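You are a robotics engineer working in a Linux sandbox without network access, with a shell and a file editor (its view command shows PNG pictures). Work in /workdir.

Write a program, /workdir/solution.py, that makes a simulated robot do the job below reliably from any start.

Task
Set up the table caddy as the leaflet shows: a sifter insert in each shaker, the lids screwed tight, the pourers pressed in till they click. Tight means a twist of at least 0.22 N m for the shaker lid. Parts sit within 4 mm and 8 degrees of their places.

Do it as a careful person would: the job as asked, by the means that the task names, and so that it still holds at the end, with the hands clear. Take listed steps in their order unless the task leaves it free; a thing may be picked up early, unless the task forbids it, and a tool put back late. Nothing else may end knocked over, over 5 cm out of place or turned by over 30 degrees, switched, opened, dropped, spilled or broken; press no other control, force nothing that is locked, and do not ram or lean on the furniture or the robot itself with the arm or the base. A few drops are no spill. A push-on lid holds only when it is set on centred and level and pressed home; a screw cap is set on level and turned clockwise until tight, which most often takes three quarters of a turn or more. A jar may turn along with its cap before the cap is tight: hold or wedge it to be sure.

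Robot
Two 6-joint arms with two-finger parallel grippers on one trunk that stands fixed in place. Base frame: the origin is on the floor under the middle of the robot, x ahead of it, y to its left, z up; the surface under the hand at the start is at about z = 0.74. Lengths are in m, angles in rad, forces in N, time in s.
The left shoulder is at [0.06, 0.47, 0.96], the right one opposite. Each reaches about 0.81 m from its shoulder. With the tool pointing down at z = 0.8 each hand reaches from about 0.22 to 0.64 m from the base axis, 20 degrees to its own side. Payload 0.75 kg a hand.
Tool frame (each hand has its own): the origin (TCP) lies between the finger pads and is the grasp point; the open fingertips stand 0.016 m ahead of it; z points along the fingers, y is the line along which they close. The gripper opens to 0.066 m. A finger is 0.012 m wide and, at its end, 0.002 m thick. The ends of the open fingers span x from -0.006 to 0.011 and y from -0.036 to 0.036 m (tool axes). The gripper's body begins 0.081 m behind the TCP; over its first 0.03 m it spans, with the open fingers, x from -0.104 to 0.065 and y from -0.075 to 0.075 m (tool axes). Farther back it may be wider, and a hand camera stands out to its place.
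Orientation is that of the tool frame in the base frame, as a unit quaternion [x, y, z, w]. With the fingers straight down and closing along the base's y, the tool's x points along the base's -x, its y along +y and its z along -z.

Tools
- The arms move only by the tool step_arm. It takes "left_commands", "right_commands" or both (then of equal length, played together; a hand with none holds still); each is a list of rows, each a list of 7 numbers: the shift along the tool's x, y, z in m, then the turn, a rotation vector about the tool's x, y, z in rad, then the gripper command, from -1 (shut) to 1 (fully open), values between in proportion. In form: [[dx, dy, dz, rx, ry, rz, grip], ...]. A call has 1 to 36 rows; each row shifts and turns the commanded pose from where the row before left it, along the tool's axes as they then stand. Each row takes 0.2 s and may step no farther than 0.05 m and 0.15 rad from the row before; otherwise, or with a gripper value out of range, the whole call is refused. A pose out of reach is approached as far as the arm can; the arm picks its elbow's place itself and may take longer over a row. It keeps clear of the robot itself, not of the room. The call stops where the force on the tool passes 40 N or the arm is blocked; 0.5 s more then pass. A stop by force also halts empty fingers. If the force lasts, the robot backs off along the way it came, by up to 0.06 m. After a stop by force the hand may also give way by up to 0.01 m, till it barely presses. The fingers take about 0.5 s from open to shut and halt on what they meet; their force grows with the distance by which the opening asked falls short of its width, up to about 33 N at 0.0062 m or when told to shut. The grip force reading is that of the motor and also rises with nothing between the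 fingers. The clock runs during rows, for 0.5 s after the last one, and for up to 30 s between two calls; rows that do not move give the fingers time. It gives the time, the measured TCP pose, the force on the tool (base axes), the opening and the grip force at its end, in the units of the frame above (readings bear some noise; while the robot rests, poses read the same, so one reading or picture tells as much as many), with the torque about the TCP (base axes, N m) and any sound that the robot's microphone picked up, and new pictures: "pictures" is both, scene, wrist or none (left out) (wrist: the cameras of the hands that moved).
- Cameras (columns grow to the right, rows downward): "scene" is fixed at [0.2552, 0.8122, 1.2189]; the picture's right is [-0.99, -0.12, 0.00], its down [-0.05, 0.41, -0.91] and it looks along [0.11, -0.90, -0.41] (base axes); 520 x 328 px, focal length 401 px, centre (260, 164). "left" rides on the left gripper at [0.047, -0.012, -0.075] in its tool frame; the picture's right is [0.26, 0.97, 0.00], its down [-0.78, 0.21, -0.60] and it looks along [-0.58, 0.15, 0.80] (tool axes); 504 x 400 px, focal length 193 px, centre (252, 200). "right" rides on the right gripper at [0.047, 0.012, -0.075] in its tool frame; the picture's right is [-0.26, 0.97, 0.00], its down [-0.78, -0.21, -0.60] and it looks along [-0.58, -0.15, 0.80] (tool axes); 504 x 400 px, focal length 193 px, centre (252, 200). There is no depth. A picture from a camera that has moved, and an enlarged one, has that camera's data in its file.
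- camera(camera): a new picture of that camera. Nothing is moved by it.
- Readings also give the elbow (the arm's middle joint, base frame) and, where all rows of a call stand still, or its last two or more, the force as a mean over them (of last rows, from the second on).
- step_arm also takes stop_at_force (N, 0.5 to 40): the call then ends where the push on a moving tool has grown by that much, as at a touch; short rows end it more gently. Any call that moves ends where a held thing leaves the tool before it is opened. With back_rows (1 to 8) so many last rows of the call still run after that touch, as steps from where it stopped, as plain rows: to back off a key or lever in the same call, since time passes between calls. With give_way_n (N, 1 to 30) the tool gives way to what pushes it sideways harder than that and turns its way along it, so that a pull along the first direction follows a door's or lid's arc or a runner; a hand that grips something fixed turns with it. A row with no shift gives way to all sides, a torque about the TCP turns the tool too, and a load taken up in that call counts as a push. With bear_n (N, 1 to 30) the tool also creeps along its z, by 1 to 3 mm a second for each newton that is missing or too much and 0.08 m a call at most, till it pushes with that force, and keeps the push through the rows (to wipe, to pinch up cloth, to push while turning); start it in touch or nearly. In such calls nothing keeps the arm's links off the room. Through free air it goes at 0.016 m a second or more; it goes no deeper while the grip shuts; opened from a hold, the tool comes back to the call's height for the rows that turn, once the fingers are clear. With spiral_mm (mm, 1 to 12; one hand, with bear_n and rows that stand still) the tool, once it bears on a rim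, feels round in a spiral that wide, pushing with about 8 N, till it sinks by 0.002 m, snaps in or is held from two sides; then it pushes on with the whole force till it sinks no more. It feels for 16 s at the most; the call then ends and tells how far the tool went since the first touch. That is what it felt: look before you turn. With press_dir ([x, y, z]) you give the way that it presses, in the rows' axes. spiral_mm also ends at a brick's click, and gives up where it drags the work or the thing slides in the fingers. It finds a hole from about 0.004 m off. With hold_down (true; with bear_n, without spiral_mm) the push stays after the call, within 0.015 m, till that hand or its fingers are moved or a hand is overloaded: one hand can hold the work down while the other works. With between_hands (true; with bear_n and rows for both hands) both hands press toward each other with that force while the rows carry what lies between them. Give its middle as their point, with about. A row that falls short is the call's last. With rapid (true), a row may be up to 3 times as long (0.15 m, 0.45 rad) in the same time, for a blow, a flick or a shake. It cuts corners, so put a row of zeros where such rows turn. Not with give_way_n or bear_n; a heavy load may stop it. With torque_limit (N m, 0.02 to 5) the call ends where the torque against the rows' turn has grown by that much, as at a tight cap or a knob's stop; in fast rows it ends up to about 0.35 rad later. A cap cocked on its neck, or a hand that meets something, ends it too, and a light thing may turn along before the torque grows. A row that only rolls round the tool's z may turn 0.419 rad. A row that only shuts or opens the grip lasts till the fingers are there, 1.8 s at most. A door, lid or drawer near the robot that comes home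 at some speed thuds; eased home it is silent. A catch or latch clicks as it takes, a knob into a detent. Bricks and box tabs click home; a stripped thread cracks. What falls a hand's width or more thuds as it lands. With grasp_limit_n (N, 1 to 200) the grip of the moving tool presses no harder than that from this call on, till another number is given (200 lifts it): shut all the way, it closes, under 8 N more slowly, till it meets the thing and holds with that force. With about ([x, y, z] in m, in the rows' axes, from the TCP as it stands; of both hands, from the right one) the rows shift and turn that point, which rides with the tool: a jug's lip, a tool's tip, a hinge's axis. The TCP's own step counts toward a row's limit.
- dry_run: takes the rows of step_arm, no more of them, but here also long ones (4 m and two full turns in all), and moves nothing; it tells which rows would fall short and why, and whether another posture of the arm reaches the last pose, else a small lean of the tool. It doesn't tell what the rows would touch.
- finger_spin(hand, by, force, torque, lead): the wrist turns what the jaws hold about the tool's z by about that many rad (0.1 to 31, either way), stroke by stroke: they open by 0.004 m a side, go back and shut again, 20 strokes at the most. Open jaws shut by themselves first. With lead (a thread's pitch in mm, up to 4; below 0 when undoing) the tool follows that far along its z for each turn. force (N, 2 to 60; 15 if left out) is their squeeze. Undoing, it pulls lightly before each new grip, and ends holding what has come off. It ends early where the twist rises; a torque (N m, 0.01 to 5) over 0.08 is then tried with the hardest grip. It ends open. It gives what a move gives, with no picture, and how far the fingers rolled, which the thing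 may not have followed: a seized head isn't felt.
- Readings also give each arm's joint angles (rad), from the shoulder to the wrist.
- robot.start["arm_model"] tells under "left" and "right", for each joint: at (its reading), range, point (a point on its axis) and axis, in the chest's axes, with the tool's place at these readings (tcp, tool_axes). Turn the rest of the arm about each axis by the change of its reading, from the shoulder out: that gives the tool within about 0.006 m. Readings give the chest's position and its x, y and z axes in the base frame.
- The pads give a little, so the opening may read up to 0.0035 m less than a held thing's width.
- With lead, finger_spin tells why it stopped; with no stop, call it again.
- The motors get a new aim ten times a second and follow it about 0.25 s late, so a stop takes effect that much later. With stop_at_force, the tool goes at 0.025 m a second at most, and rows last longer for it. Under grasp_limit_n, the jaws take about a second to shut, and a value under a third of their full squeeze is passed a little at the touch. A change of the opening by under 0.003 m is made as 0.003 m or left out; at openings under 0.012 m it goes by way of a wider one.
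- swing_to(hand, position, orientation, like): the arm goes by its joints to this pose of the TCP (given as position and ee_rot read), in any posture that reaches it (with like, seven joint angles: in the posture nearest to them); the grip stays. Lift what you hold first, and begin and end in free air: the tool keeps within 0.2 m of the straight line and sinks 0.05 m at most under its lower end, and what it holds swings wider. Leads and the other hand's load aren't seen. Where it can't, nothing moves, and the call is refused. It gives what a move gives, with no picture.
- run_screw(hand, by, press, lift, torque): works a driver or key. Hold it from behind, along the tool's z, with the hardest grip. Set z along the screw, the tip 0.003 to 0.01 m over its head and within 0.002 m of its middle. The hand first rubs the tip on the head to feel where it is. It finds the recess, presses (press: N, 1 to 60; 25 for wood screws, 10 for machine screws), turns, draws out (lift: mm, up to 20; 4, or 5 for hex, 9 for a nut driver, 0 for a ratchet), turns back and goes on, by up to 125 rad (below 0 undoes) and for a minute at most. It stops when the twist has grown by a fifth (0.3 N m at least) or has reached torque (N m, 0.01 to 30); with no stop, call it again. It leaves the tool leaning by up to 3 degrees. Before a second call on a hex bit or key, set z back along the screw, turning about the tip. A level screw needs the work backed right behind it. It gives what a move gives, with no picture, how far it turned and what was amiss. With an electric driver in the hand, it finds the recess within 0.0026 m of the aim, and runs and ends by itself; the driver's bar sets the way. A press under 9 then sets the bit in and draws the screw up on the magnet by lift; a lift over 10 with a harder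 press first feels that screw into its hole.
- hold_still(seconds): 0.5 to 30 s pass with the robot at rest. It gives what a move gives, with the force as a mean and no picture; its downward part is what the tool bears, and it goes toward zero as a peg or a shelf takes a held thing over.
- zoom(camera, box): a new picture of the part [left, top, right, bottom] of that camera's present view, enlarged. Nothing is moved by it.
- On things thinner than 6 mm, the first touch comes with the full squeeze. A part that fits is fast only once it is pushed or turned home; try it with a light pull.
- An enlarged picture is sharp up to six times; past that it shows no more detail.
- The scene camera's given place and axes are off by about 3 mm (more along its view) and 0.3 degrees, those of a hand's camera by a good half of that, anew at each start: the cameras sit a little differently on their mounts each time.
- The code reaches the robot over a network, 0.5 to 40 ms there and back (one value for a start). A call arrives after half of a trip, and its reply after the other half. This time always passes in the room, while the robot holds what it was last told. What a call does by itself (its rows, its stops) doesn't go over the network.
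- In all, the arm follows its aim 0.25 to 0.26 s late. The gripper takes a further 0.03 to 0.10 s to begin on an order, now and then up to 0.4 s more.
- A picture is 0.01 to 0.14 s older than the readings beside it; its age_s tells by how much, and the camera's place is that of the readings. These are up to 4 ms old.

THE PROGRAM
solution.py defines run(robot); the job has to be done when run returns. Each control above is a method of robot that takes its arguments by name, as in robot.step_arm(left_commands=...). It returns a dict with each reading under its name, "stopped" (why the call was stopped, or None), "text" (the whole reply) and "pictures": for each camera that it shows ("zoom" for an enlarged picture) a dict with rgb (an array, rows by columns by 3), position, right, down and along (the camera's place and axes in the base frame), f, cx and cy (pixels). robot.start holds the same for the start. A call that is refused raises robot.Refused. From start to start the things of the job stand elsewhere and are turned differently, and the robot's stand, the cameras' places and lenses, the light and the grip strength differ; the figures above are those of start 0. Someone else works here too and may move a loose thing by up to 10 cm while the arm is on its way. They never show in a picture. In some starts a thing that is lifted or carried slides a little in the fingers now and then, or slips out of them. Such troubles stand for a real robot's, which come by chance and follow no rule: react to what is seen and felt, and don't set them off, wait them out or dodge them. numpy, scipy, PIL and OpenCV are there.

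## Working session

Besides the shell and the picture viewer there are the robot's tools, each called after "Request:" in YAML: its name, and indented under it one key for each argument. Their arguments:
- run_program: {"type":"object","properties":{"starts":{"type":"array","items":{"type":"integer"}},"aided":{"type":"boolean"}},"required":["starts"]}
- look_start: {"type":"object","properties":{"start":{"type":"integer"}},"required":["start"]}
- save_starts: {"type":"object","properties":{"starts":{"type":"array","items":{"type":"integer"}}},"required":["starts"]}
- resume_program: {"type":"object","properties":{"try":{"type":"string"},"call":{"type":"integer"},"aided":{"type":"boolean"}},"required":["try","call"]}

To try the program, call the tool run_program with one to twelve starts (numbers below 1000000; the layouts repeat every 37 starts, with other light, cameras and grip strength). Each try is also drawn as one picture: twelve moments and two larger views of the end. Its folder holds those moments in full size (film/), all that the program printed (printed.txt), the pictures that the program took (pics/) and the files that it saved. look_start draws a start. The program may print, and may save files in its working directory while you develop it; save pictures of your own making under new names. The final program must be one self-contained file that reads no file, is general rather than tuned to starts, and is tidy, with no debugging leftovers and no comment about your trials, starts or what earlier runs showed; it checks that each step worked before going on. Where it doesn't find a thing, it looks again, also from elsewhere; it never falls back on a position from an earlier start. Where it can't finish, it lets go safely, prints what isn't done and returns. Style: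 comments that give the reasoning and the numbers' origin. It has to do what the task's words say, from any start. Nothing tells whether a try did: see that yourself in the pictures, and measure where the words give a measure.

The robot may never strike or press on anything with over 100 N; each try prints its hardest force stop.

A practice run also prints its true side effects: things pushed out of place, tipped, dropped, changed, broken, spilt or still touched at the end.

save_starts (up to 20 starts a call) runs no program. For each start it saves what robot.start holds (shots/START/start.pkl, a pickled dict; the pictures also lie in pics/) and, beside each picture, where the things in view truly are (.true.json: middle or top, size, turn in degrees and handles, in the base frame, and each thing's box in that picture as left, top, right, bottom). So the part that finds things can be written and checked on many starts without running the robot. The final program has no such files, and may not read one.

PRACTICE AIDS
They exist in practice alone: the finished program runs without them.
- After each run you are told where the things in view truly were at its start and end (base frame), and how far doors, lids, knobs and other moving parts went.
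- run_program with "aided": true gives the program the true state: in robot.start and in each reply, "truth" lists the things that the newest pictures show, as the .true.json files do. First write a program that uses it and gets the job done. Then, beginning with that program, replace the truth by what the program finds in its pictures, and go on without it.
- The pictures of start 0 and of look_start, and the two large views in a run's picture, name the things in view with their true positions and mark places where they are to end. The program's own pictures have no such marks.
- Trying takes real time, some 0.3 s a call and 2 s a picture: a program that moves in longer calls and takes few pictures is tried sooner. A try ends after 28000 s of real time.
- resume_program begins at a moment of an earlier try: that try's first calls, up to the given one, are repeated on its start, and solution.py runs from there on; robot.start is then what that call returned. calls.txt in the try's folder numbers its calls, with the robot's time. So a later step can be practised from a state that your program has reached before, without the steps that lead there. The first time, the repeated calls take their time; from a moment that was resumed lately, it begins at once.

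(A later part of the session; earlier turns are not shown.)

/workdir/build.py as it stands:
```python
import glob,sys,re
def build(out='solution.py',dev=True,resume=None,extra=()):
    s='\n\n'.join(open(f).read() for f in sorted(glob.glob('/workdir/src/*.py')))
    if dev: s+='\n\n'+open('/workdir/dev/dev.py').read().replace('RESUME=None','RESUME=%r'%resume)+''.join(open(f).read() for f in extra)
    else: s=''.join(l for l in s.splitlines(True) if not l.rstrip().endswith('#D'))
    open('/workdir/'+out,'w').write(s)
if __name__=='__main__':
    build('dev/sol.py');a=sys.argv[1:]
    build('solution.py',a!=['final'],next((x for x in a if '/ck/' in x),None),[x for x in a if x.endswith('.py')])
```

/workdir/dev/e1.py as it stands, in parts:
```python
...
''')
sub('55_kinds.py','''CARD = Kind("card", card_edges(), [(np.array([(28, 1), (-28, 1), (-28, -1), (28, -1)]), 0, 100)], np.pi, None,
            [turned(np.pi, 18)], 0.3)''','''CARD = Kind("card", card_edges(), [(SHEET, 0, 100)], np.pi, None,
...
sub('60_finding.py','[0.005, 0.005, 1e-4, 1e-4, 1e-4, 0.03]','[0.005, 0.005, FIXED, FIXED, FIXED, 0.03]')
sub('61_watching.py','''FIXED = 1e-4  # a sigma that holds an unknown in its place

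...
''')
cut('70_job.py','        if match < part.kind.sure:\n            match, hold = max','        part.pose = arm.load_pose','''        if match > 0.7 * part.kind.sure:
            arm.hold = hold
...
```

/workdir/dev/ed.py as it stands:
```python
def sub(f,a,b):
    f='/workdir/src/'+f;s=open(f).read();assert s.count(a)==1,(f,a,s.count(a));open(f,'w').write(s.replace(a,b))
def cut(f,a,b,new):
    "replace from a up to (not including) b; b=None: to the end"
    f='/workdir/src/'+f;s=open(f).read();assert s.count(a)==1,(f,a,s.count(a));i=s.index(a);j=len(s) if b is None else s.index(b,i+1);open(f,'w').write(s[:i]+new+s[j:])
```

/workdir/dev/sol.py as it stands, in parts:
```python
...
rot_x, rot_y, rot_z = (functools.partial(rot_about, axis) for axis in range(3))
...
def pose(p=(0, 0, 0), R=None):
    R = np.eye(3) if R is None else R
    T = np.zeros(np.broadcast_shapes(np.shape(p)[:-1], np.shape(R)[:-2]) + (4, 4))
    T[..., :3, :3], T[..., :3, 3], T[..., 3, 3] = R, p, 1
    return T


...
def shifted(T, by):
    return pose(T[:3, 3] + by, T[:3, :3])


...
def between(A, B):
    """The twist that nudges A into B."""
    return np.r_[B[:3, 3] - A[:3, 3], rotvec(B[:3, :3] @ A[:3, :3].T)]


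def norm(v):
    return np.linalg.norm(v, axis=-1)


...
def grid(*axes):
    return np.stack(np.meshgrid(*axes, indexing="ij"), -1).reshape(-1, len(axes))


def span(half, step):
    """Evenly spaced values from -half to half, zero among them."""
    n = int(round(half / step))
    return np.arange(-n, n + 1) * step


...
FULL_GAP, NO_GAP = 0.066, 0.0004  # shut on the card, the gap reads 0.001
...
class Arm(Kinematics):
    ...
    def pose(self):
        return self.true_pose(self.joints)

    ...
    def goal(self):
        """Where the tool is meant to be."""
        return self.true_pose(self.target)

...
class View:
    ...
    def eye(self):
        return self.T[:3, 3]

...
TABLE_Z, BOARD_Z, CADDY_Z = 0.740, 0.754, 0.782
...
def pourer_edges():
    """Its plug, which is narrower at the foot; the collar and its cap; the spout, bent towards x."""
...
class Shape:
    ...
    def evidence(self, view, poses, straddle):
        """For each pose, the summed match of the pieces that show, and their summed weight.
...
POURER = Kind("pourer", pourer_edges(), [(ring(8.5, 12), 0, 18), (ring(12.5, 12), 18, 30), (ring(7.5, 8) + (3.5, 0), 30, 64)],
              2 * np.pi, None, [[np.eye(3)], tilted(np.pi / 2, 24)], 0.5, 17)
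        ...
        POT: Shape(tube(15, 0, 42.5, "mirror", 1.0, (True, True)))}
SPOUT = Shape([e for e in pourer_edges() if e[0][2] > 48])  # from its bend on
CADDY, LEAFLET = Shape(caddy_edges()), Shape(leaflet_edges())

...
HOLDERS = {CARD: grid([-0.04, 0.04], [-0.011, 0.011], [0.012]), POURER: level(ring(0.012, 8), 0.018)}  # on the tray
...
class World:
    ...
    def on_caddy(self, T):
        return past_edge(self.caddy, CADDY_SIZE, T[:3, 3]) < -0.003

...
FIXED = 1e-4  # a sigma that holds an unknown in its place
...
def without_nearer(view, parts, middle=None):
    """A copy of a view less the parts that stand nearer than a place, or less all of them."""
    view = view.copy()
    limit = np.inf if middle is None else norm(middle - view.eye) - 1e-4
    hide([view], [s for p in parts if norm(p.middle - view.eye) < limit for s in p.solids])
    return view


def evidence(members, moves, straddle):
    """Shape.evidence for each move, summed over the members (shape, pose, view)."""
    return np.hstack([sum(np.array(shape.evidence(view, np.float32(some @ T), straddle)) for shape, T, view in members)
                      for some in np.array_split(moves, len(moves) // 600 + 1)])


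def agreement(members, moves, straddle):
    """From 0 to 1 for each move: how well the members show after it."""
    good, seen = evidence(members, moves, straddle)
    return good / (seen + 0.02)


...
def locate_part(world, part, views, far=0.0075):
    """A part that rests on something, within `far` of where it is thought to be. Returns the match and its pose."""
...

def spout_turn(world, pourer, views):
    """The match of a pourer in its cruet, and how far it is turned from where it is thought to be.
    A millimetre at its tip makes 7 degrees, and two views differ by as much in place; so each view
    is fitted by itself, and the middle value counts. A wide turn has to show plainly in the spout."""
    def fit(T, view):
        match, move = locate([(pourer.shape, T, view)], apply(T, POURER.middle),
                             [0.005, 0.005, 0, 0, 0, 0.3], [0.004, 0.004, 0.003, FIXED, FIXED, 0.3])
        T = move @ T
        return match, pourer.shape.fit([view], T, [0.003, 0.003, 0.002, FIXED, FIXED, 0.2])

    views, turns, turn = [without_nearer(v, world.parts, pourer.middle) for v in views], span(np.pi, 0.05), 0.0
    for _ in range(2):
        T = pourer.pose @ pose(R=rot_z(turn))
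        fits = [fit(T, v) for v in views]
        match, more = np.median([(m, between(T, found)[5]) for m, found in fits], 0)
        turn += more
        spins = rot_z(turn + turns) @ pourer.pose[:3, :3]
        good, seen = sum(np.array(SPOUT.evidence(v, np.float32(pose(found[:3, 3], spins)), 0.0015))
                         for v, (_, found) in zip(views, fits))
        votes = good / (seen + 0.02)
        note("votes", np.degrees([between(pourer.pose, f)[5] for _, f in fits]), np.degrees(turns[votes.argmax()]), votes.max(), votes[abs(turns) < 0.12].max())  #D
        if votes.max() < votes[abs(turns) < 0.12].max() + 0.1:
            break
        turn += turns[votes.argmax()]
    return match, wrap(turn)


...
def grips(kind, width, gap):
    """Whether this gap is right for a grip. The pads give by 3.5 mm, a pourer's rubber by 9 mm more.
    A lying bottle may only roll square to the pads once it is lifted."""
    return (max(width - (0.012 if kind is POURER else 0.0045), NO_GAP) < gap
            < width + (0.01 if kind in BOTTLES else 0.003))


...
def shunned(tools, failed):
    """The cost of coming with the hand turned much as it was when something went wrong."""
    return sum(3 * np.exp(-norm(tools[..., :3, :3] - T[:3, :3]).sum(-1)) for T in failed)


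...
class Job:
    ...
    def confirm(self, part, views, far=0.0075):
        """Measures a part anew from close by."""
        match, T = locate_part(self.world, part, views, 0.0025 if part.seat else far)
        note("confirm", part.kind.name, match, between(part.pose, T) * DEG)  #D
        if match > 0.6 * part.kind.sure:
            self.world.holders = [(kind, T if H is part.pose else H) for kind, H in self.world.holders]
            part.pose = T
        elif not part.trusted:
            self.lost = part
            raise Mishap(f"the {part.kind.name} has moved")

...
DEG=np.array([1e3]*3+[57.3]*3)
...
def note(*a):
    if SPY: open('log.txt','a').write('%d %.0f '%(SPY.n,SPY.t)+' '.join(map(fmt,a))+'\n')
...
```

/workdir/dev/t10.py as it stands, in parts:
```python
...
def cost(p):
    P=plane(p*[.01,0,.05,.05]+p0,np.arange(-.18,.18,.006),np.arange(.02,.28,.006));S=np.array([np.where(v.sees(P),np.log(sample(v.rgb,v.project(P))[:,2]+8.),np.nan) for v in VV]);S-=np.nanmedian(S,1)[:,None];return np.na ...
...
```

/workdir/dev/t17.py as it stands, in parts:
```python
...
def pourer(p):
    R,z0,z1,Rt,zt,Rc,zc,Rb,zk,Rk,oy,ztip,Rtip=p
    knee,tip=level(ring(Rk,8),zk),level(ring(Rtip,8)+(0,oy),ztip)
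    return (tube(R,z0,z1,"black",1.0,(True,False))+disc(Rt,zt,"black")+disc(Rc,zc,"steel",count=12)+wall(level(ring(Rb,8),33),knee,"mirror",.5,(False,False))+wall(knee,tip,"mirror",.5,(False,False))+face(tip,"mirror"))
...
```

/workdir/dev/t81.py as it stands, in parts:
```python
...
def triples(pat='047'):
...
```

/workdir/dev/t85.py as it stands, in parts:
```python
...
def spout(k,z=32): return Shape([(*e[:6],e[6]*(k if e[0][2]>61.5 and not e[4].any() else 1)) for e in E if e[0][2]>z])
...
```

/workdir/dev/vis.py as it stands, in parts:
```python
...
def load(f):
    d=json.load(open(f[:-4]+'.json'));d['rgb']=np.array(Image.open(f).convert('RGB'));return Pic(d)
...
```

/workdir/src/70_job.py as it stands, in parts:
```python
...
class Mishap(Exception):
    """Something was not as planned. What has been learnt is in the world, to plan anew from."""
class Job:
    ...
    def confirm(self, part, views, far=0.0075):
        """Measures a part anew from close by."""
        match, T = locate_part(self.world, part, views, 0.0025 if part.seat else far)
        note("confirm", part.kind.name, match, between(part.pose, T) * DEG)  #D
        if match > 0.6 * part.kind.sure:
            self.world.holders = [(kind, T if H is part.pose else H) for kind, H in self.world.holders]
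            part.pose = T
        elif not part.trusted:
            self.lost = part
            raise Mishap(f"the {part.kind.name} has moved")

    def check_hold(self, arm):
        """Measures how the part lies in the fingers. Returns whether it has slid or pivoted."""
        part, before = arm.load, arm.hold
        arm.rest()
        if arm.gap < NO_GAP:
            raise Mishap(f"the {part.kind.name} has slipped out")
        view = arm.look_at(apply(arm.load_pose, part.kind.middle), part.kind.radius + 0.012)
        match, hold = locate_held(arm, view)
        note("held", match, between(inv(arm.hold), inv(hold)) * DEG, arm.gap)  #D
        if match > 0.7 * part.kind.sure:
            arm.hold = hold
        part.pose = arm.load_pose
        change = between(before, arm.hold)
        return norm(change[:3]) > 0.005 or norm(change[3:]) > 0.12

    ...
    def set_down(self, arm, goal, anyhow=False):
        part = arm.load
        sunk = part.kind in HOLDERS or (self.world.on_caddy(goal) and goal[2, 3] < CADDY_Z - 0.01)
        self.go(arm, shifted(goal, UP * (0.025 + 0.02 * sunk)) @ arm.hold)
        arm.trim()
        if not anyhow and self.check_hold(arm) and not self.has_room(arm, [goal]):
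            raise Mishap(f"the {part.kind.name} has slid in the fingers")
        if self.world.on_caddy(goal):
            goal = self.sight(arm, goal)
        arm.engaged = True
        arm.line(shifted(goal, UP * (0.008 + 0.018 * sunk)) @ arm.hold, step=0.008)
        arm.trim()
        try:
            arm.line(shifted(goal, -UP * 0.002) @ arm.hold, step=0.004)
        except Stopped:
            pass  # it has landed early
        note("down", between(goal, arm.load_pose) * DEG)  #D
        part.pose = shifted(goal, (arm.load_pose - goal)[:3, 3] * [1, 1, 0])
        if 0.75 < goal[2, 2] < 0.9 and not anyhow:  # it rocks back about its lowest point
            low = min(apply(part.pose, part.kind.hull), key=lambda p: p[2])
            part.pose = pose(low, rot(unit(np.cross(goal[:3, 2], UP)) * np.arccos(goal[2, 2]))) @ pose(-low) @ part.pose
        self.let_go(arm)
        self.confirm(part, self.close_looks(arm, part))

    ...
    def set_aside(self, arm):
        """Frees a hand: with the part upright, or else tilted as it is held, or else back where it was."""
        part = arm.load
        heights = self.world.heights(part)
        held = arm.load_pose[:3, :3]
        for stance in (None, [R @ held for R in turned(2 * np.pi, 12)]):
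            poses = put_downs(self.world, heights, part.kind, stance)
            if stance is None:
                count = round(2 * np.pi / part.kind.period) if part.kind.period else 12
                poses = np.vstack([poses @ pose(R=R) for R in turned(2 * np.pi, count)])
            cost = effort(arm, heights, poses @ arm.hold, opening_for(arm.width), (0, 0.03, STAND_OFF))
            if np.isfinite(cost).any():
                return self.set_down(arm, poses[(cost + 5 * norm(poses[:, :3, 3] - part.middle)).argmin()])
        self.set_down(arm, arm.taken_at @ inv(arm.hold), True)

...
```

View /workdir/m.png

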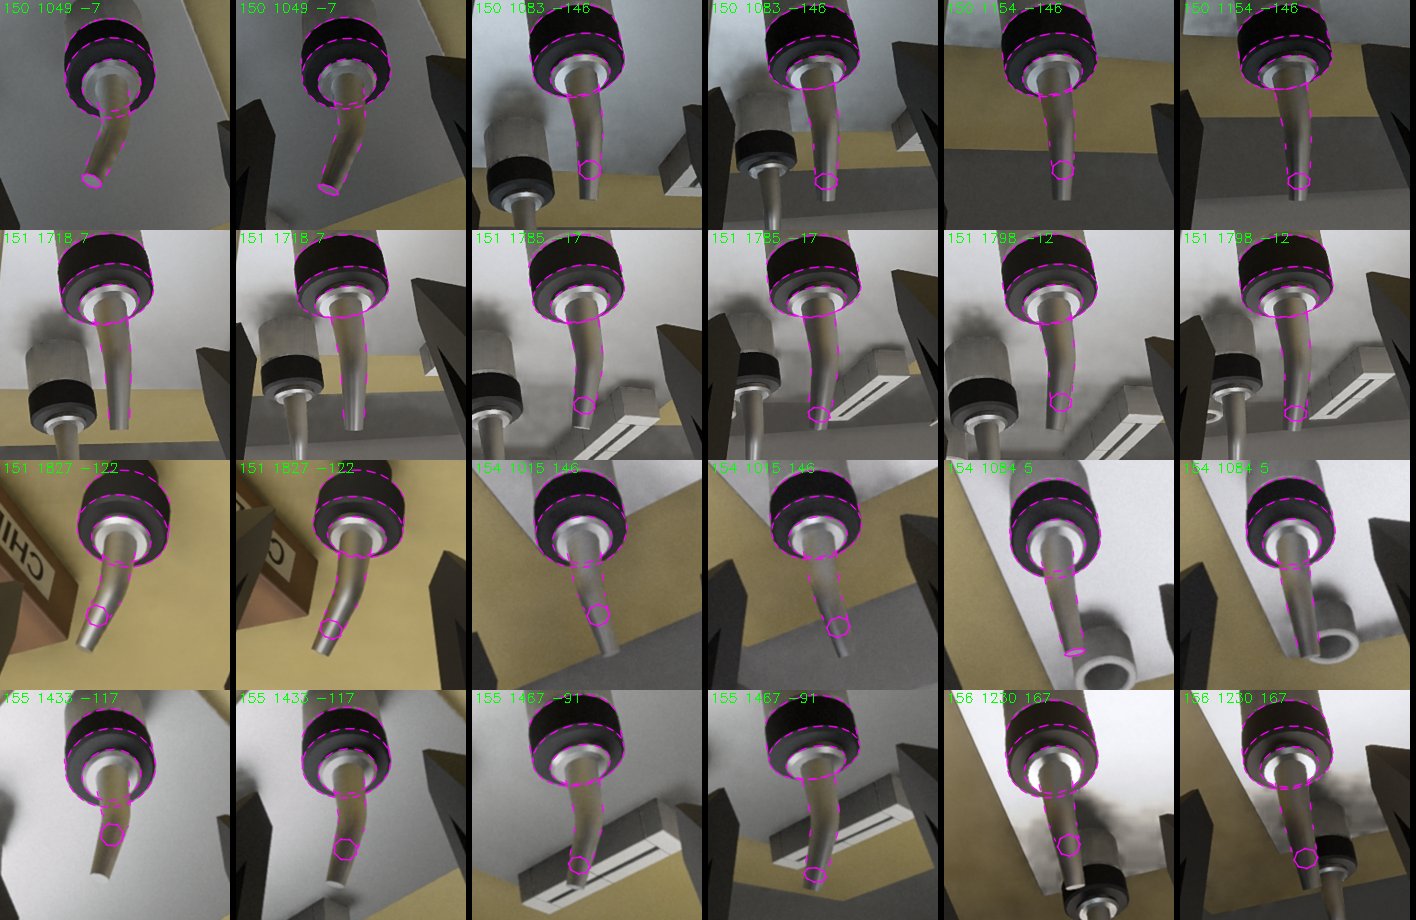

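```bash
cd /workdir/dev && export OMP_NUM_THREADS=1 OPENBLAS_NUM_THREADS=1 && python3 - <<'E'
from ed import *
cut('61_watching.py','def spout_turn(',None,'''def spout_turn(world, pourer, views, margin=1.0):
    """The match of a standing pourer, and how far it is turned from where it is thought to be.
    A millimetre at its tip makes 7 degrees, and two views differ by as much in place; so the collar
    is placed in each view by itself, before they all vote on the spout. A wide turn has to show
    better than a small one by this factor."""
    def placed(view):
        shifts = grid(span(0.006, 0.001), span(0.006, 0.001)) @ view.T[:3, :2].T
        scores = agreement([(COLLAR, pourer.pose, view)], pose(shifts), 0.001) / (1 + 0.025 * norm(shifts / 0.004) ** 2)
        return COLLAR.fit([view], shifted(pourer.pose, shifts[scores.argmax()]), [0.002] * 3 + [FIXED] * 3, (0.001, 0.001))

    views, turns = [without_nearer(v, world.parts, pourer.middle) for v in views], span(np.pi, 0.03)
    poses = [placed(v) @ pose(R=rot_z(turns)) for v in views]
    good, seen = sum(np.array(SPOUT.evidence(v, np.float32(T), 0.0007)) for v, T in zip(views, poses))
    k = (good / (seen + 0.02) * np.where(abs(turns) < 0.15, margin, 1)).argmax()
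    fits = [POURER.seated.fit([v], T[k], [0.001] * 3 + [FIXED, FIXED, 0.1], (0.001, 0.001)) for v, T in zip(views, poses)]
    match, more = np.median([(agreement([(POURER.seated, fit, v)], np.eye(4)[None], 0.002)[0], between(T[k], fit)[5])
                             for v, T, fit in zip(views, poses, fits)], 0)
    note("votes", np.degrees(turns[k]), np.degrees([turns[k] + between(T[k], f)[5] for T, f in zip(poses, fits)]), (good / (seen + 0.02))[k])  #D
    return match, turns[k] + more
''')
sub('55_kinds.py','''SPOUT = Shape([e for e in pourer_edges() if e[0][2] > 48])  # from its bend on
''','''# A pourer's collar, and its spout from the bend on. The bright cap and the tip's face count most.
COLLAR = Shape([(*e[:6], e[6] * (3 if e[5] == "steel" else 1)) for e in pourer_edges() if 17 < e[0][2] < 31])
SPOUT = Shape([(*e[:6], e[6] * (1 if e[4].any() else 4)) for e in pourer_edges() if e[0][2] > 48])
''')
sub('70_job.py','''        match, T = locate_part(self.world, part, views, 0.0025 if part.seat else far)
''','''        if part.kind is POURER and part.pose[2, 2] > 0.99:  # it may point another way altogether
            turn = spout_turn(self.world, part, views, 2)[1]
            part.pose = part.pose @ pose(R=rot_z(turn * (abs(turn) > 0.3)))
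        match, T = locate_part(self.world, part, views, 0.0025 if part.seat else far)
''')
E
grep -n "holders" ../src/*.py; cd ..; python3 build.py; cd dev; cat > t86.py <<'E'
from t81 import *
import sol
sol.note=lambda *a:print("   ",*[np.round(x,2) if not isinstance(x,str) else x for x in a],end=' ')
for r in triples():
    out=[]
    m,t=spout_turn(r['W'],r['p'],r['V']);print(r['run'][-3:],r['c'],r['miss'],round(m,2),round(np.degrees(t),1))
E
python3 t86.py
```

```text
../src/58_world.py:117:        self.holders, self.parts = [], []  # holders: (kind, the pose of a part that stands in it)
../src/58_world.py:166:        return solids + [apply(T, HOLDERS[kind]) for kind, T in self.holders] + self.doubts
../src/62_hand.py:4:LIFT = 0.028  # holders and pockets are 0.02 m deep at most
../src/70_job.py:118:        world.holders += [(p.kind, p.pose) for p in world.of(*HOLDERS)
../src/70_job.py:173:            self.world.holders = [(kind, T if H is part.pose else H) for kind, H in self.world.holders]
    votes 0.0 [-0.91 -3.11 -0.22] 0.78 159 1163 1.116 0.6 -0.9
    votes 178.76 [181.95 182.18 178.99] 0.69 159 1209 174.7 0.64 181.9
    votes -5.16 [-6.21 -6.69 -6.8 ] 0.73 159 1238 146.4 0.66 -6.7
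    votes -1.72 [-2.66 -3.42 -3.4 ] 0.9 159 1265 115.3 0.72 -3.4
    votes -3.44 [-1.42 -1.74 -1.05] 0.89 159 1296 82.18 0.69 -1.4
    votes -1.72 [-2.92 -0.8  -2.72] 0.83 159 1322 50.64 0.68 -2.7
    votes 0.0 [-1.49 -3.13  0.09] 0.85 159 1349 17.97 0.67 -1.5
    votes 0.0 [-1.93 -2.69 -0.2 ] 0.82 159 1376 1.382 0.64 -1.9
    votes 0.0 [-3.68 -4.84 -1.85] 0.77 159 1422 1.847 0.56 -3.7
    votes -8.59 [-5.56 -9.43 -6.81] 0.65 160 1604 7.452 0.63 -6.8
    votes -1.72 [ 3.28 -3.23 -0.55] 0.65 160 1633 -4.045 0.6 -0.6
    votes -6.88 [-4.27 -7.02 -4.86] 0.7 160 1662 -1.521 0.61 -4.9
    votes -5.16 [-3.01 -5.07 -5.08] 0.69 160 1710 1.181 0.65 -5.1
    votes 1.72 [0.46 2.3  3.27] 0.76 161 1221 -2.207 0.64 2.3
    votes 3.44 [5.87 3.51 5.76] 0.85 161 1278 -5.815 0.69 5.8
    votes 0.0 [ 0.73 -1.07  1.08] 0.82 161 1303 -0.9054 0.68 0.7
    votes -5.16 [-2.84 -4.63 -2.65] 0.89 161 1348 2.567 0.67 -2.8
    votes 5.16 [2.58 2.41 3.05] 0.74 163 1084 -2.336 0.71 2.6
    votes -10.31 [ -8.16 -10.31  -7.98] 0.77 163 1130 7.658 0.67 -8.2
    votes -1.72 [-1.6  -2.55 -1.65] 0.78 163 1157 1.54 0.67 -1.6
    votes -6.88 [-7.01 -7.78 -7.59] 0.77 163 1203 6.96 0.66 -7.6
    votes -1.72 [-1.18 -2.45 -1.24] 0.8 163 1229 1.163 0.68 -1.2
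    votes -1.72 [-4.75 -2.58 -4.43] 0.72 164 1201 -10.65 0.65 -4.4
    votes -15.47 [-14.44 -12.91 -15.57] 0.71 164 1232 -10.92 0.66 -14.4
    votes -24.06 [-24.47 -22.94 -25.26] 0.72 164 1263 10.73 0.66 -24.5
    votes -12.03 [-14.24 -11.99 -15.12] 0.68 164 1294 11.12 0.64 -14.2
    votes -1.72 [-4.34 -3.04 -4.76] 0.71 164 1325 4.981 0.66 -4.3
    votes -8.59 [-6.11 -4.19 -7.42] 0.76 164 1374 3.617 0.58 -6.1
    votes 0.0 [-3.1  -1.19 -3.99] 0.75 164 1403 2.126 0.61 -3.1
    votes -3.44 [-5.61 -3.29 -4.87] 0.87 164 1450 5.636 0.65 -4.9
    votes 1.72 [-1.75 -0.02 -0.3 ] 0.86 164 1476 1.566 0.63 -0.3
    votes 8.59 [10.03 10.11  9.96] 0.75 165 1206 -10.21 0.63 10.0
    votes -1.72 [0.16 0.17 0.37] 0.8 165 1235 -1.062 0.61 0.2
    votes -8.59 [-8.13 -7.13 -9.07] 0.84 165 1283 -11.86 0.56 -8.1
    votes -20.63 [-18.63 -18.8  -19.6 ] 0.83 165 1312 -8.485 0.59 -18.8
    votes -24.06 [-24.95 -21.69 -25.37] 0.66 165 1341 -12.7 0.56 -25.0
    votes -36.1 [-35.54 -37.15 -37.13] 0.83 165 1370 -9.939 0.61 -37.1
    votes -46.41 [-43.26 -41.08 -45.24] 0.67 165 1399 4.941 0.59 -43.3
    votes -1.72 [-2.94 -1.93 -2.18] 0.8 165 1448 3.068 0.7 -2.2
    votes 3.44 [-0.22  0.46  2.78] 0.8 165 1476 0.4259 0.67 0.5
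    votes 1.72 [5.46 2.63 4.45] 0.83 166 1208 -5.28 0.71 4.5
    votes -1.72 [-0.87 -3.1  -1.94] 0.82 166 1233 2.569 0.72 -1.9
    votes 1.72 [5.56 3.69 4.97] 0.85 166 1279 -3.316 0.72 5.0
    votes 0.0 [3.64 1.04 2.73] 0.86 166 1305 -3.1 0.69 2.7
    votes 1.72 [ 1.35 -0.1   0.94] 0.84 166 1331 -0.9216 0.69 0.9
    votes 0.0 [ 2.06 -0.28  3.17] 0.88 166 1377 -2.408 0.66 2.1
    votes 3.44 [2.17 3.9  2.57] 0.8 167 1078 -2.374 0.66 2.6
    votes -3.44 [-1.7  -4.9  -0.99] 0.85 167 1124 1.554 0.66 -1.7
    votes 6.88 [9.99 7.39 9.7 ] 0.83 167 1168 -5.786 0.7 9.7
    votes 6.88 [5.26 2.75 5.16] 0.81 167 1194 -5.193 0.68 5.2
    votes 3.44 [ 0.65 -0.87  0.47] 0.82 167 1220 -0.2657 0.67 0.5
    votes 1.72 [4.5  0.41 1.18] 0.77 168 2610 -1.598 0.5 1.2
    votes 0.0 [ 3.56 -1.93  1.31] 0.71 168 2660 -1.79 0.63 1.3
    votes 1.72 [2.8  3.84 3.54] 0.71 169 1354 -2.936 0.7 3.5
    votes -6.88 [-3.88 -6.18 -3.54] 0.89 169 1400 3.64 0.66 -3.9
    votes -1.72 [ 0.29 -1.35  0.58] 0.89 169 1429 1.507 0.67 0.3
    votes 0.0 [2.99 0.72 3.33] 0.87 169 1475 -3.229 0.7 3.0
    votes 0.0 [ 0.68 -1.52  1.08] 0.86 169 1501 -0.7095 0.69 0.7
    votes 0.0 [-1.66 -1.04 -1.52] 0.83 170 1309 1.1 0.62 -1.5
    votes 1.72 [-0.48  2.6  -0.66] 0.78 170 1360 1.457 0.57 -0.5
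    votes -8.59 [-10.39  -9.76  -9.28] 0.81 170 1406 10.72 0.61 -9.8
    votes -1.72 [-0.85 -1.02 -0.32] 0.84 170 1432 1.024 0.62 -0.8
```

```bash
cd /workdir/dev && python3 - <<'E'
from ed import *
cut('70_job.py','''        if part.kind is POURER and part.pose[2, 2] > 0.99:''','''        elif not part.trusted:''','''        before = part.pose
        if part.kind is POURER and before[2, 2] > 0.99:  # it may point another way altogether
            turn = spout_turn(self.world, part, views, 2)[1]
            part.pose = before @ pose(R=rot_z(turn * (abs(turn) > 0.3)))
        match, T = locate_part(self.world, part, views, 0.0025 if part.seat else far)
        note("confirm", part.kind.name, match, between(part.pose, T) * DEG)  #D
        if match > 0.6 * part.kind.sure:
            self.world.holders = [(kind, T if H is before else H) for kind, H in self.world.holders]
            part.pose = T
''')
E
grep -v "way\|ck cpu" ../runs/047_start168/log.txt | awk '$1>=1040 && $1<1330' | cut -c1-150 | grep -v " dip\| at \|TEXT" | head -70; grep -h " down " ../runs/04[0237]*/log.txt | awk '{gsub(/\[/,"",$4); print $6}' | sort -n | awk '{a[NR]=$1} END{print NR, a[1],a[int(NR*.1)],a[int(NR*.5)],a[int(NR*.9)],a[int(NR*.97)],a[NR-2],a[NR-1],a[NR]}'
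```

```text
1040 1331 confirm card 0.6266 [0.5 -1.3 2.2 -6.8 -7.6 -0.1]
1040 1331 LEG card left 1.147 0.002 0.075 0.6 [0.391 -0.005 0.810] card [0.544 0.011 0.762]
1056 1351 confirm card 0.7599 [1.2 -3.1 -1.0 -3.0 -1.0 0.2]
1059 1354 confirm card 0.7444 [0.0 0.0 -0.1 0.0 -0.0 -0.0]
1063 1358 grip 0.0008 0.002 [1.2 -0.2 0.8 -0.1 0.0 -0.0]
1069 1368 held 0.6984 [-7.2 -0.3 7.2 -0.7 -2.5 -0.3] 0.0008
1071 1370 caddy 0.5366 [1.3 -0.5 0.8 -0.1 -0.4 -0.1]
1103 1402 held 0.6512 [-0.0 0.6 0.0 -0.5 0.1 -0.0] 0.0008
1105 1404 caddy 0.566 [-0.2 0.0 0.7 -0.1 -0.3 0.1]
1137 1436 held 0.5022 [-0.4 0.6 0.2 -0.7 -0.1 -0.6] 0.0008
1139 1437 caddy 0.5555 [0.0 0.0 0.6 -0.1 -0.3 -0.1]
1171 1470 held 0.5521 [-0.2 0.6 0.1 -0.4 -0.1 -0.5] 0.0008
1173 1471 caddy 0.5021 [-0.8 0.0 1.3 0.1 -0.5 0.5]
1205 1504 held 0.543 [-0.1 -0.0 0.1 -0.1 -0.0 -0.1] 0.0008
1207 1505 caddy 0.5166 [0.5 0.0 1.2 0.1 -0.4 -0.3]
1229 1528 TROUBLE the card does not go in
1236 1535 held 0.4977 [-0.0 0.3 0.0 -0.1 -0.0 -0.3] 0.0008
1238 1536 caddy 0.6191 [-1.1 -0.2 1.0 -0.0 -0.6 0.3]
1240 1540 down [6.2 -4.9 13.7 -1.5 -0.8 0.8]
1256 1552 confirm card 0.1677 [-3.4 -4.1 -0.3 0.3 -3.8 3.9]
1256 1552 TROUBLE the card has moved
1282 1584 still card 0.1715
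1282 1584 faint card 2.483 [0.505 0.004 0.784]
1298 1615 faint card 1.821 [0.362 0.058 0.807]
1314 1643 faint card 1.157 [0.530 0.021 0.811]
208 -3.9 -0.6 0.9 4.3 8.6 34.2 35.0 35.1
```

```bash
cd /workdir && grep " down " runs/04[0237]*/log.txt | awk '$6>6' | cut -c1-120; sed -n '/def set_down/,/def has_room/p' src/70_job.py | sed -n 8,14p
```

```text
runs/040_start125/log.txt:1072 1366 down [10.4 5.5 13.4 1.8 -1.2 -2.2]
runs/040_start125/log.txt:1472 1766 down [3.6 5.3 8.6 1.1 -0.1 -1.4]
runs/040_start127/log.txt:973 1296 down [13.3 11.3 34.2 2.7 -3.3 -0.1]
runs/040_start128/log.txt:1178 1364 down [11.3 2.9 35.1 -0.3 -2.6 1.4]
runs/042_start135/log.txt:1272 1566 down [1.0 4.9 7.6 1.1 -0.7 0.4]
runs/042_start137/log.txt:889 1162 down [16.7 4.5 35.0 1.0 -3.8 1.1]
runs/042_start145/log.txt:381 382 down [0.1 -0.3 6.6 -0.4 0.6 0.7]
runs/042_start146/log.txt:1272 1704 down [2.7 2.8 15.3 1.3 0.0 -0.7]
runs/043_start151/log.txt:1112 1483 down [3.2 10.3 15.8 2.1 -0.7 -0.5]
runs/043_start155/log.txt:1287 1743 down [1.7 1.9 6.9 0.7 -0.0 -0.2]
runs/047_start168/log.txt:1240 1540 down [6.2 -4.9 13.7 -1.5 -0.8 0.8]
        if self.world.on_caddy(goal):
            goal = self.sight(arm, goal)
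        arm.engaged = True
        arm.line(shifted(goal, UP * (0.008 + 0.018 * sunk)) @ arm.hold, step=0.008)
        arm.trim()
        try:
            arm.line(shifted(goal, -UP * 0.002) @ arm.hold, step=0.004)
```

```bash
cd /workdir && for x in 040_start127:973 040_start128:1178 042_start137:889 042_start146:1272 043_start151:1112; do r=${x%:*}; c=${x#*:}; echo == $x; awk -v c=$c '$1>=c-22 && $1<=c+22' runs/$r/log.txt | grep -v "way\|ck cpu\| dip\| at \|TEXT" | cut -c1-150 | tail -12; grep " LEG" runs/$r/log.txt | awk -v c=$c '$1<c' | tail -1; done
```

```text
== 040_start127:973
954 1275  wiggle [15.2 6.1 5.9]
958 1279 held 0.5863 [2.4 0.1 -2.9 -0.3 1.3 -0.0] 0.0446
960 1280 caddy 0.2474 [-34.0 13.1 0.7 0.0 0.2 3.1]
960 1280 caddy wide 0.3474 [-34.0 13.1 0.7 0.0 0.2 3.1]
964 1286  up [4.8 3.2 8.7]
965 1287  in [6.1 4.5 8.4] [-11.7, -11.3, 20.7]
966 1289  wiggle [10.7 8.9 8.0]
966 1289 TROUBLE the olive oil does not go in
971 1294 held 0.5057 [2.9 0.1 -2.0 0.5 2.1 -0.0] 0.0445
973 1296 down [13.3 11.3 34.2 2.7 -3.3 -0.1]
979 1301 confirm olive oil 0.1917 [5.6 7.2 -0.0 0.0 -0.0 -2.3]
979 1301 TROUBLE the olive oil has moved
919 1232 LEG olive oil right 0.04 0.045 0.073 0.3 [0.587 -0.420 0.817] olive oil [0.475 -0.140 0.762]
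== 040_start128:1178
1159 1347 held 0.2043 [-2.6 0.3 1.5 -0.0 -0.6 -0.2] 0.0231
1166 1353 held 0.1584 [-1.9 0.3 1.8 -0.0 0.3 0.1] 0.0231
1176 1361 held 0.1945 [-2.1 0.4 1.3 0.1 -0.3 -0.1] 0.0231
1178 1364 down [11.3 2.9 35.1 -0.3 -2.6 1.4]
1184 1368 confirm chilli oil 0.5812 [-1.8 -0.5 0.2 0.0 -0.0 -9.8]
1184 1368 LEG chilli oil right 0.04 0.045 0.073 0.3 [0.551 -0.401 0.815] chilli oil [0.448 -0.068 0.762]
1188 1373 confirm chilli oil 0.5347 [-0.3 -0.0 0.2 -0.0 0.0 0.8]
1191 1375 confirm chilli oil 0.4851 [-1.1 -0.2 1.7 -0.0 0.0 -0.3]
1195 1380 grip 0.0445 0.045 [1.0 -0.6 0.6 -0.1 -0.2 -0.4]
1101 1289 LEG chilli oil right 0.125 0.045 0.073 0.3 [0.404 -0.457 0.817] chilli oil [0.448 -0.068 0.762]
== 042_start137:889
873 1145 confirm vinegar 0.7303 [-2.3 -0.6 1.5 -0.0 0.0 -0.8]
876 1147 confirm vinegar 0.7088 [-1.0 0.3 1.3 -0.0 0.0 1.2]
880 1152 grip 0.0444 0.045 [-0.0 1.6 0.4 0.4 0.2 -0.0]
881 1154 !! step_arm stopped in row 5 (right hand): the held thing left the tool; the commanded pose is now the measured one None
881 1154 TROUBLE stopped in row 5 (right hand): the held thing left the tool; the commanded pose is now the measured one
887 1159 held 0.1524 [-0.7 0.9 -1.2 -0.5 1.0 0.3] 0.0232
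889 1162 down [16.7 4.5 35.0 1.0 -3.8 1.1]
894 1166 LEG vinegar right 0.16 0.045 0.073 0.45 [0.564 -0.249 0.815] vinegar [0.508 -0.050 0.762]
898 1169 confirm vinegar 0.7494 [-2.3 -0.1 -0.8 -0.0 0.0 7.3]
901 1171 confirm vinegar 0.7838 [-1.4 -0.7 1.7 -0.0 0.0 -1.3]
905 1176 grip 0.0446 0.045 [0.6 0.5 -2.8 0.4 0.1 -0.8]
911 1182 held 0.6948 [1.2 -0.7 0.3 0.2 1.0 -0.5] 0.0446
869 1140 LEG vinegar right 0.66 0.045 0.073 0.45 [0.610 -0.315 0.816] vinegar [0.508 -0.050 0.762]
== 042_start146:1272
1251 1675  in [2.0 5.2 3.7] [-13.4, -12.1, 7.3]
1252 1678  wiggle [0.8 5.0 3.5]
1256 1681 held 0.3815 [0.3 -0.1 -0.5 -0.5 -0.4 -0.5] 0.0235
1258 1682 caddy 0.5681 [0.5 -0.9 -0.6 0.1 -0.1 -0.2]
1262 1688  up [0.1 1.9 2.7]
1263 1689  in [0.8 5.4 3.2] [-5.1, -3.9, 10.2]
1264 1691  wiggle [0.8 5.2 3.1]
1264 1691 TROUBLE the pourer does not go in
1270 1701 held 0.4398 [-0.4 0.5 0.5 -0.3 -0.5 -0.4] 0.0235
1272 1704 down [2.7 2.8 15.3 1.3 0.0 -0.7]
1278 1709 confirm pourer 0.2137 [3.0 -8.5 -0.9 0.0 -0.0 0.3]
1278 1709 TROUBLE the pourer has moved
1217 1638 LEG pourer right 3.801 0.0242 0.024 0.6 [0.381 -0.298 0.790] chilli oil [0.508 0.017 0.866]
== 043_start151:1112
1090 1455  in [9.6 7.5 8.8] [-9.5, -9.1, 7.5]
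1091 1457  wiggle [6.7 4.5 9.7]
1095 1461 held 0.3438 [1.2 0.9 -3.3 -0.7 0.5 -0.5] 0.0228
1097 1462 caddy 0.59 [0.1 -0.2 0.5 0.1 0.2 0.0]
1101 1468  up [5.4 9.7 12.0]
1102 1469  in [9.6 7.2 8.2] [-8.2, -8.7, 7.8]
1103 1471  wiggle [7.0 5.5 9.0]
1103 1471 TROUBLE the chilli oil does not go in
1110 1480 held 0.4514 [8.4 -1.1 -12.7 -0.2 7.7 -0.2] 0.0228
1112 1483 down [3.2 10.3 15.8 2.1 -0.7 -0.5]
1118 1488 confirm chilli oil 0.1041 [6.8 -4.2 0.9 -0.0 -0.0 5.8]
1118 1488 TROUBLE the chilli oil has moved
1031 1386 LEG chilli oil right 2.548 0.0244 0.113 0.6 [0.381 -0.259 0.816] chilli oil [0.561 0.013 0.762]
```

```bash
cd /workdir/dev && python3 - <<'E'
from ed import *
sub('70_job.py','''                if arm.gap < NO_GAP:
                    self.lost, arm.load = arm.load, None
''','''                # A bottle that slips while it is lifted stands again, and the fingers close on its neck.
                if arm.gap < NO_GAP or (arm.engaged and not grips(arm.load.kind, arm.width, arm.gap)):
                    self.lost, arm.load = arm.load, None
''')
sub('70_job.py','''        sunk = part.kind in HOLDERS or (self.world.on_caddy(goal) and goal[2, 3] < CADDY_Z - 0.01)
''','''        pocket = self.world.on_caddy(goal) and goal[2, 3] < CADDY_Z - 0.01
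        sunk = pocket or part.kind in HOLDERS
''')
sub('70_job.py','''        part.pose = shifted(goal, (arm.load_pose - goal)[:3, 3] * [1, 1, 0])
''','''        if pocket and not anyhow and (arm.load_pose - goal)[2, 3] > 0.008:
            part.failed.append(goal @ arm.hold)
            raise Mishap(f"the {part.kind.name} has landed on a pocket's rim")
        part.pose = shifted(goal, (arm.load_pose - goal)[:3, 3] * [1, 1, 0])
''')
sub('70_job.py','''            if np.isfinite(cost).any():
                return self.set_down(arm, poses[(cost + 5 * norm(poses[:, :3, 3] - part.middle)).argmin()])
''','''            cost += 5 * norm(poses[:, :3, 3] - part.middle) + shunned(poses @ arm.hold, part.failed)
            if np.isfinite(cost).any():
                return self.set_down(arm, poses[cost.argmin()])
''')
E
cd .. && python3 build.py 047_start162/ck/535 && python3 -c "import solution"
```

```text
(no output)
```

Request:
resume_program:
  try: "047_start162"
  call: 535

```text
start 162: the program ran to its end; ended at 5073 s after 3055 calls; force stops 0; side effects: none; picture: runs/048_start162/film.png
truly, at the start (base frame, m): wooden caddy block middle [0.475, -0.12, 0.768], turned -90.0 degrees; chilli flakes shaker middle [0.545, 0.207, 0.793], turned -90.0 degrees; sifter insert middle [0.446, 0.214, 0.76], turned 81.0 degrees; oregano shaker middle [0.545, 0.071, 0.793], turned -90.0 degrees; sifter insert middle [0.465, 0.071, 0.76], turned -90.0 degrees; hard cheese shaker middle [0.288, 0.087, 0.793], turned -140.0 degrees; sifter insert middle [0.613, 0.236, 0.754], turned 114.0 degrees; salt shaker middle [0.5, 0.134, 0.793], turned -107.0 degrees; sifter insert middle [0.382, 0.097, 0.76], turned -163.0 degrees; olive oil cruet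 middle [0.593, -0.669, 0.762], turned 129.0 degrees; chilli oil cruet middle [0.545, -0.33, 0.815], turned -90.0 degrees; vinegar cruet middle [0.294, -0.351, 0.815], turned 44.0 degrees; toothpick pot middle [0.515, -0.528, 0.785], turned -65.0 degrees; table card middle [0.453, -0.45, 0.808], turned -90.0 degrees; shaker lid middle [0.471, 0.298, 0.764], turned 8.0 degrees; shaker lid middle [0.3, -0.034, 0.764], turned -39.0 degrees
truly, at the end (base frame, m): wooden caddy block middle [0.474, -0.12, 0.768], turned -90.0 degrees; chilli flakes shaker middle [0.431, -0.015, 0.801], turned -90.0 degrees; oregano shaker middle [0.432, -0.085, 0.801], turned -92.0 degrees; hard cheese shaker middle [0.433, -0.155, 0.801], turned 180.0 degrees; sifter insert middle [0.432, -0.225, 0.839], turned -109.0 degrees; salt shaker middle [0.432, -0.226, 0.801], turned 90.0 degrees; olive oil cruet middle [0.504, -0.015, 0.823], turned -91.0 degrees; chilli oil cruet middle [0.508, -0.073, 0.804], turned 72.0 degrees; vinegar cruet middle [0.505, -0.154, 0.823], turned -90.0 degrees; toothpick pot middle [0.495, -0.226, 0.793], turned 101.0 degrees; table card middle [0.541, -0.225, 0.812], turned -90.0 degrees; shaker lid middle [0.471, 0.298, 0.764], turned 8.0 degrees; shaker lid middle [0.431, -0.015, 0.839], turned 27.0 degrees; shaker lid middle [0.433, -0.155, 0.846], turned 26.0 degrees; shaker lid middle [0.432, -0.085, 0.839], turned -144.0 degrees; pourer middle [0.375, -0.33, 0.791], turned -90.0 degrees
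Not done: lid of the cheese, lid of the salt, chilli oil, pourer of the chilli oil.
t 5073 cpu 92 18 troubles
```

```bash
cd /workdir; grep "LEG\|TROUBLE\|REFOUND\|still\|faint\|EXC\|TIGHT\|found" runs/048_start162/log.txt | cut -c1-170
```

```text
535 0 LEG insert right 1.078 0.036 0.01311 0.45 [0.389 0.093 0.761] cheese [0.437 -0.151 0.833]
552 617 TROUBLE stopped in row 11 (right hand): the held thing left the tool; the commanded pose is now the measured one
580 645 still insert 0
580 645 faint insert 0.7648 [0.273 -0.141 0.757]
596 678 faint insert 0.7518 [0.275 -0.114 0.758]
612 708 faint insert 0.5565 [0.280 -0.177 0.761]
828 894 found 20 []
828 894 REFOUND insert [0.583 0.169 0.757] [0.149 0.322 -0.326] 1
828 894 LEG insert left 1.388 0.036 0.01389 -0.6 [0.466 0.075 0.762] oregano [0.436 -0.081 0.833]
876 958 LEG insert left 3.16 0.036 0.01227 0.3 [0.583 0.169 0.757] None [0.355 0.086 0.754]
903 988 LEG insert right 0.54 0.036 0.01227 0.3 [0.353 0.075 0.758] cheese [0.436 -0.152 0.833]
940 1046 LEG insert left 4.3 0.036 0.0157 1.05 [0.612 0.240 0.758] None [0.354 0.092 0.763]
967 1077 LEG insert right 0.1427 0.036 0.01227 0.3 [0.354 0.088 0.761] salt [0.434 -0.220 0.833]
1001 1118 LEG lid left 0.04 0.046 0.012 0.3 [0.302 -0.030 0.765] chilli flakes [0.432 -0.011 0.835]
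1085 1260 TIGHT 12.87 2
1105 1293 LEG lid left 0.441 0.046 0.012 0.6 [0.305 0.197 0.765] oregano [0.434 -0.080 0.835]
1176 1420 TIGHT 12.85 2
1180 1422 LEG lid left 3.206 0.046 0.012 0.15 [0.350 0.290 0.765] None [0.341 0.022 0.754]
1207 1459 LEG lid right 0.3585 0.046 0.012 0.15 [0.338 0.022 0.764] cheese [0.434 -0.151 0.835]
1290 1633 TIGHT 23.58 0
1307 1653 TROUBLE the lid has not taken the thread
1307 1653 LEG lid right 0.04 0.046 0.012 0.3 [0.434 -0.150 0.846] cheese [0.434 -0.151 0.835]
1385 1810 TIGHT 23.56 0
1402 1830 TROUBLE the lid has not taken the thread
1402 1830 LEG lid right 0.04 0.046 0.012 0.3 [0.434 -0.150 0.846] cheese [0.435 -0.151 0.835]
1481 1985 TIGHT 23.56 0
1498 2005 TROUBLE the lid has not taken the thread
1498 2005 LEG lid right 0.04 0.046 0.012 0.3 [0.435 -0.150 0.846] cheese [0.434 -0.151 0.835]
1577 2159 TIGHT 23.58 0
1594 2179 TROUBLE the lid has not taken the thread
1594 2179 LEG lid right 0.04 0.046 0.012 0.3 [0.434 -0.150 0.846] cheese [0.434 -0.151 0.835]
1672 2332 TIGHT 23.6 0
1689 2352 TROUBLE the lid has not taken the thread
1689 2352 LEG lid right 0.04 0.046 0.012 0.3 [0.434 -0.150 0.846] cheese [0.434 -0.151 0.835]
1768 2523 TIGHT 23.56 0
1785 2543 TROUBLE the lid has not taken the thread
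1785 2543 LEG lid right 0.04 0.046 0.012 0.3 [0.434 -0.150 0.846] cheese [0.435 -0.151 0.835]
1864 2703 TIGHT 23.54 0
1881 2723 TROUBLE the lid has not taken the thread
1881 2723 LEG lid right 0.04 0.046 0.012 0.3 [0.435 -0.150 0.846] cheese [0.435 -0.151 0.835]
1959 2878 TIGHT 23.54 0
1976 2898 TROUBLE the lid has not taken the thread
1976 2898 LEG lid right 0.04 0.046 0.012 0.3 [0.435 -0.150 0.846] cheese [0.435 -0.151 0.835]
2054 3053 TIGHT 23.55 0
2071 3074 TROUBLE the lid has not taken the thread
2071 3074 LEG lid right 0.04 0.046 0.012 0.3 [0.435 -0.150 0.846] cheese [0.435 -0.151 0.835]
2150 3231 TIGHT 23.55 0
2167 3251 TROUBLE the lid has not taken the thread
2167 3251 LEG lid right 0.04 0.046 0.012 0.3 [0.435 -0.150 0.846] cheese [0.435 -0.151 0.835]
2245 3406 TIGHT 23.57 0
2262 3426 TROUBLE the lid has not taken the thread
2262 3426 LEG lid right 0.04 0.046 0.012 0.3 [0.435 -0.149 0.846] cheese [0.434 -0.150 0.835]
2341 3580 TIGHT 23.55 0
2358 3600 TROUBLE the lid has not taken the thread
2358 3600 LEG lid right 0.04 0.046 0.012 0.3 [0.435 -0.150 0.846] cheese [0.435 -0.151 0.835]
2436 3753 TIGHT 23.57 0
2453 3772 TROUBLE the lid has not taken the thread
2453 3772 LEG lid right 0.04 0.046 0.012 0.3 [0.435 -0.150 0.846] cheese [0.435 -0.151 0.835]
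2485 3803 LEG toothpicks right 0.08 0.03 0.035 0.15 [0.519 -0.524 0.787] toothpicks [0.497 -0.220 0.762]
2519 3840 LEG card right 0.04 0.002 0.075 0.3 [0.457 -0.445 0.808] card [0.541 -0.221 0.762]
2570 3887 LEG chilli oil right 0.04 0.045 0.073 0.3 [0.548 -0.325 0.817] chilli oil [0.506 -0.081 0.762]
2626 3957 TROUBLE stopped in row 5 (right hand): the held thing left the tool; the commanded pose is now the measured one
2659 3999 still chilli oil 0.1546
2659 3999 faint chilli oil 1.472 [0.486 -0.030 0.807]
2676 4028 REFOUND chilli oil [0.486 -0.028 0.805] [-0.022 0.025 -0.067] 0.04616
2676 4028 LEG vinegar right 0.4066 0.045 0.073 0.6 [0.297 -0.347 0.816] vinegar [0.507 -0.150 0.762]
2711 4071 LEG olive oil right 8.402 0.045 0.038 2.4 [0.595 -0.663 0.768] None [0.355 0.130 0.776]
2738 4110 LEG olive oil left 5.127 0.045 0.073 0.6 [0.359 0.194 0.777] None [0.347 0.071 0.754]
2766 4154 LEG olive oil right 1.66 0.0244 0.113 0.45 [0.344 0.067 0.815] olive oil [0.505 -0.010 0.762]
2816 4217 TROUBLE the olive oil has slid in the fingers
2831 4235 LEG olive oil left 1.78 0.0244 0.113 0.6 [0.413 0.100 0.815] olive oil [0.506 -0.010 0.762]
2898 4322 TROUBLE the olive oil sits badly
2898 4322 LEG olive oil right 1.66 0.0244 0.113 0.45 [0.506 -0.010 0.826] olive oil [0.503 -0.008 0.762]
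2949 4386 LEG chilli oil left 13.34 0.0244 0.113 0.75 [0.486 -0.028 0.805] chilli oil [0.506 -0.081 0.762]
2955 4398 TROUBLE the chilli oil has moved
2982 4428 still chilli oil 0.1622
2982 4428 faint chilli oil 0.835 [0.532 -0.074 0.851]
2995 4454 faint chilli oil 0.7599 [0.554 -0.089 0.802]
3009 4477 faint chilli oil 0.6672 [0.503 -0.079 0.844]
3229 4673 found 19 ['chilli oil']
3432 4851 faint chilli oil 0.6151 [0.603 0.480 0.801]
3447 4880 faint chilli oil 0.5947 [0.596 0.487 0.767]
3459 4902 faint chilli oil 0.5647 [0.638 0.478 0.768]
3471 4923 found 19 ['chilli oil']
3471 4923 LEG pourer right 2.289 0.0242 0.024 0.6 [0.378 -0.396 0.790] olive oil [0.505 -0.011 0.866]
3542 5019 LEG pourer right 1.603 0.0242 0.024 0.3 [0.378 -0.466 0.791] vinegar [0.507 -0.151 0.866]
```

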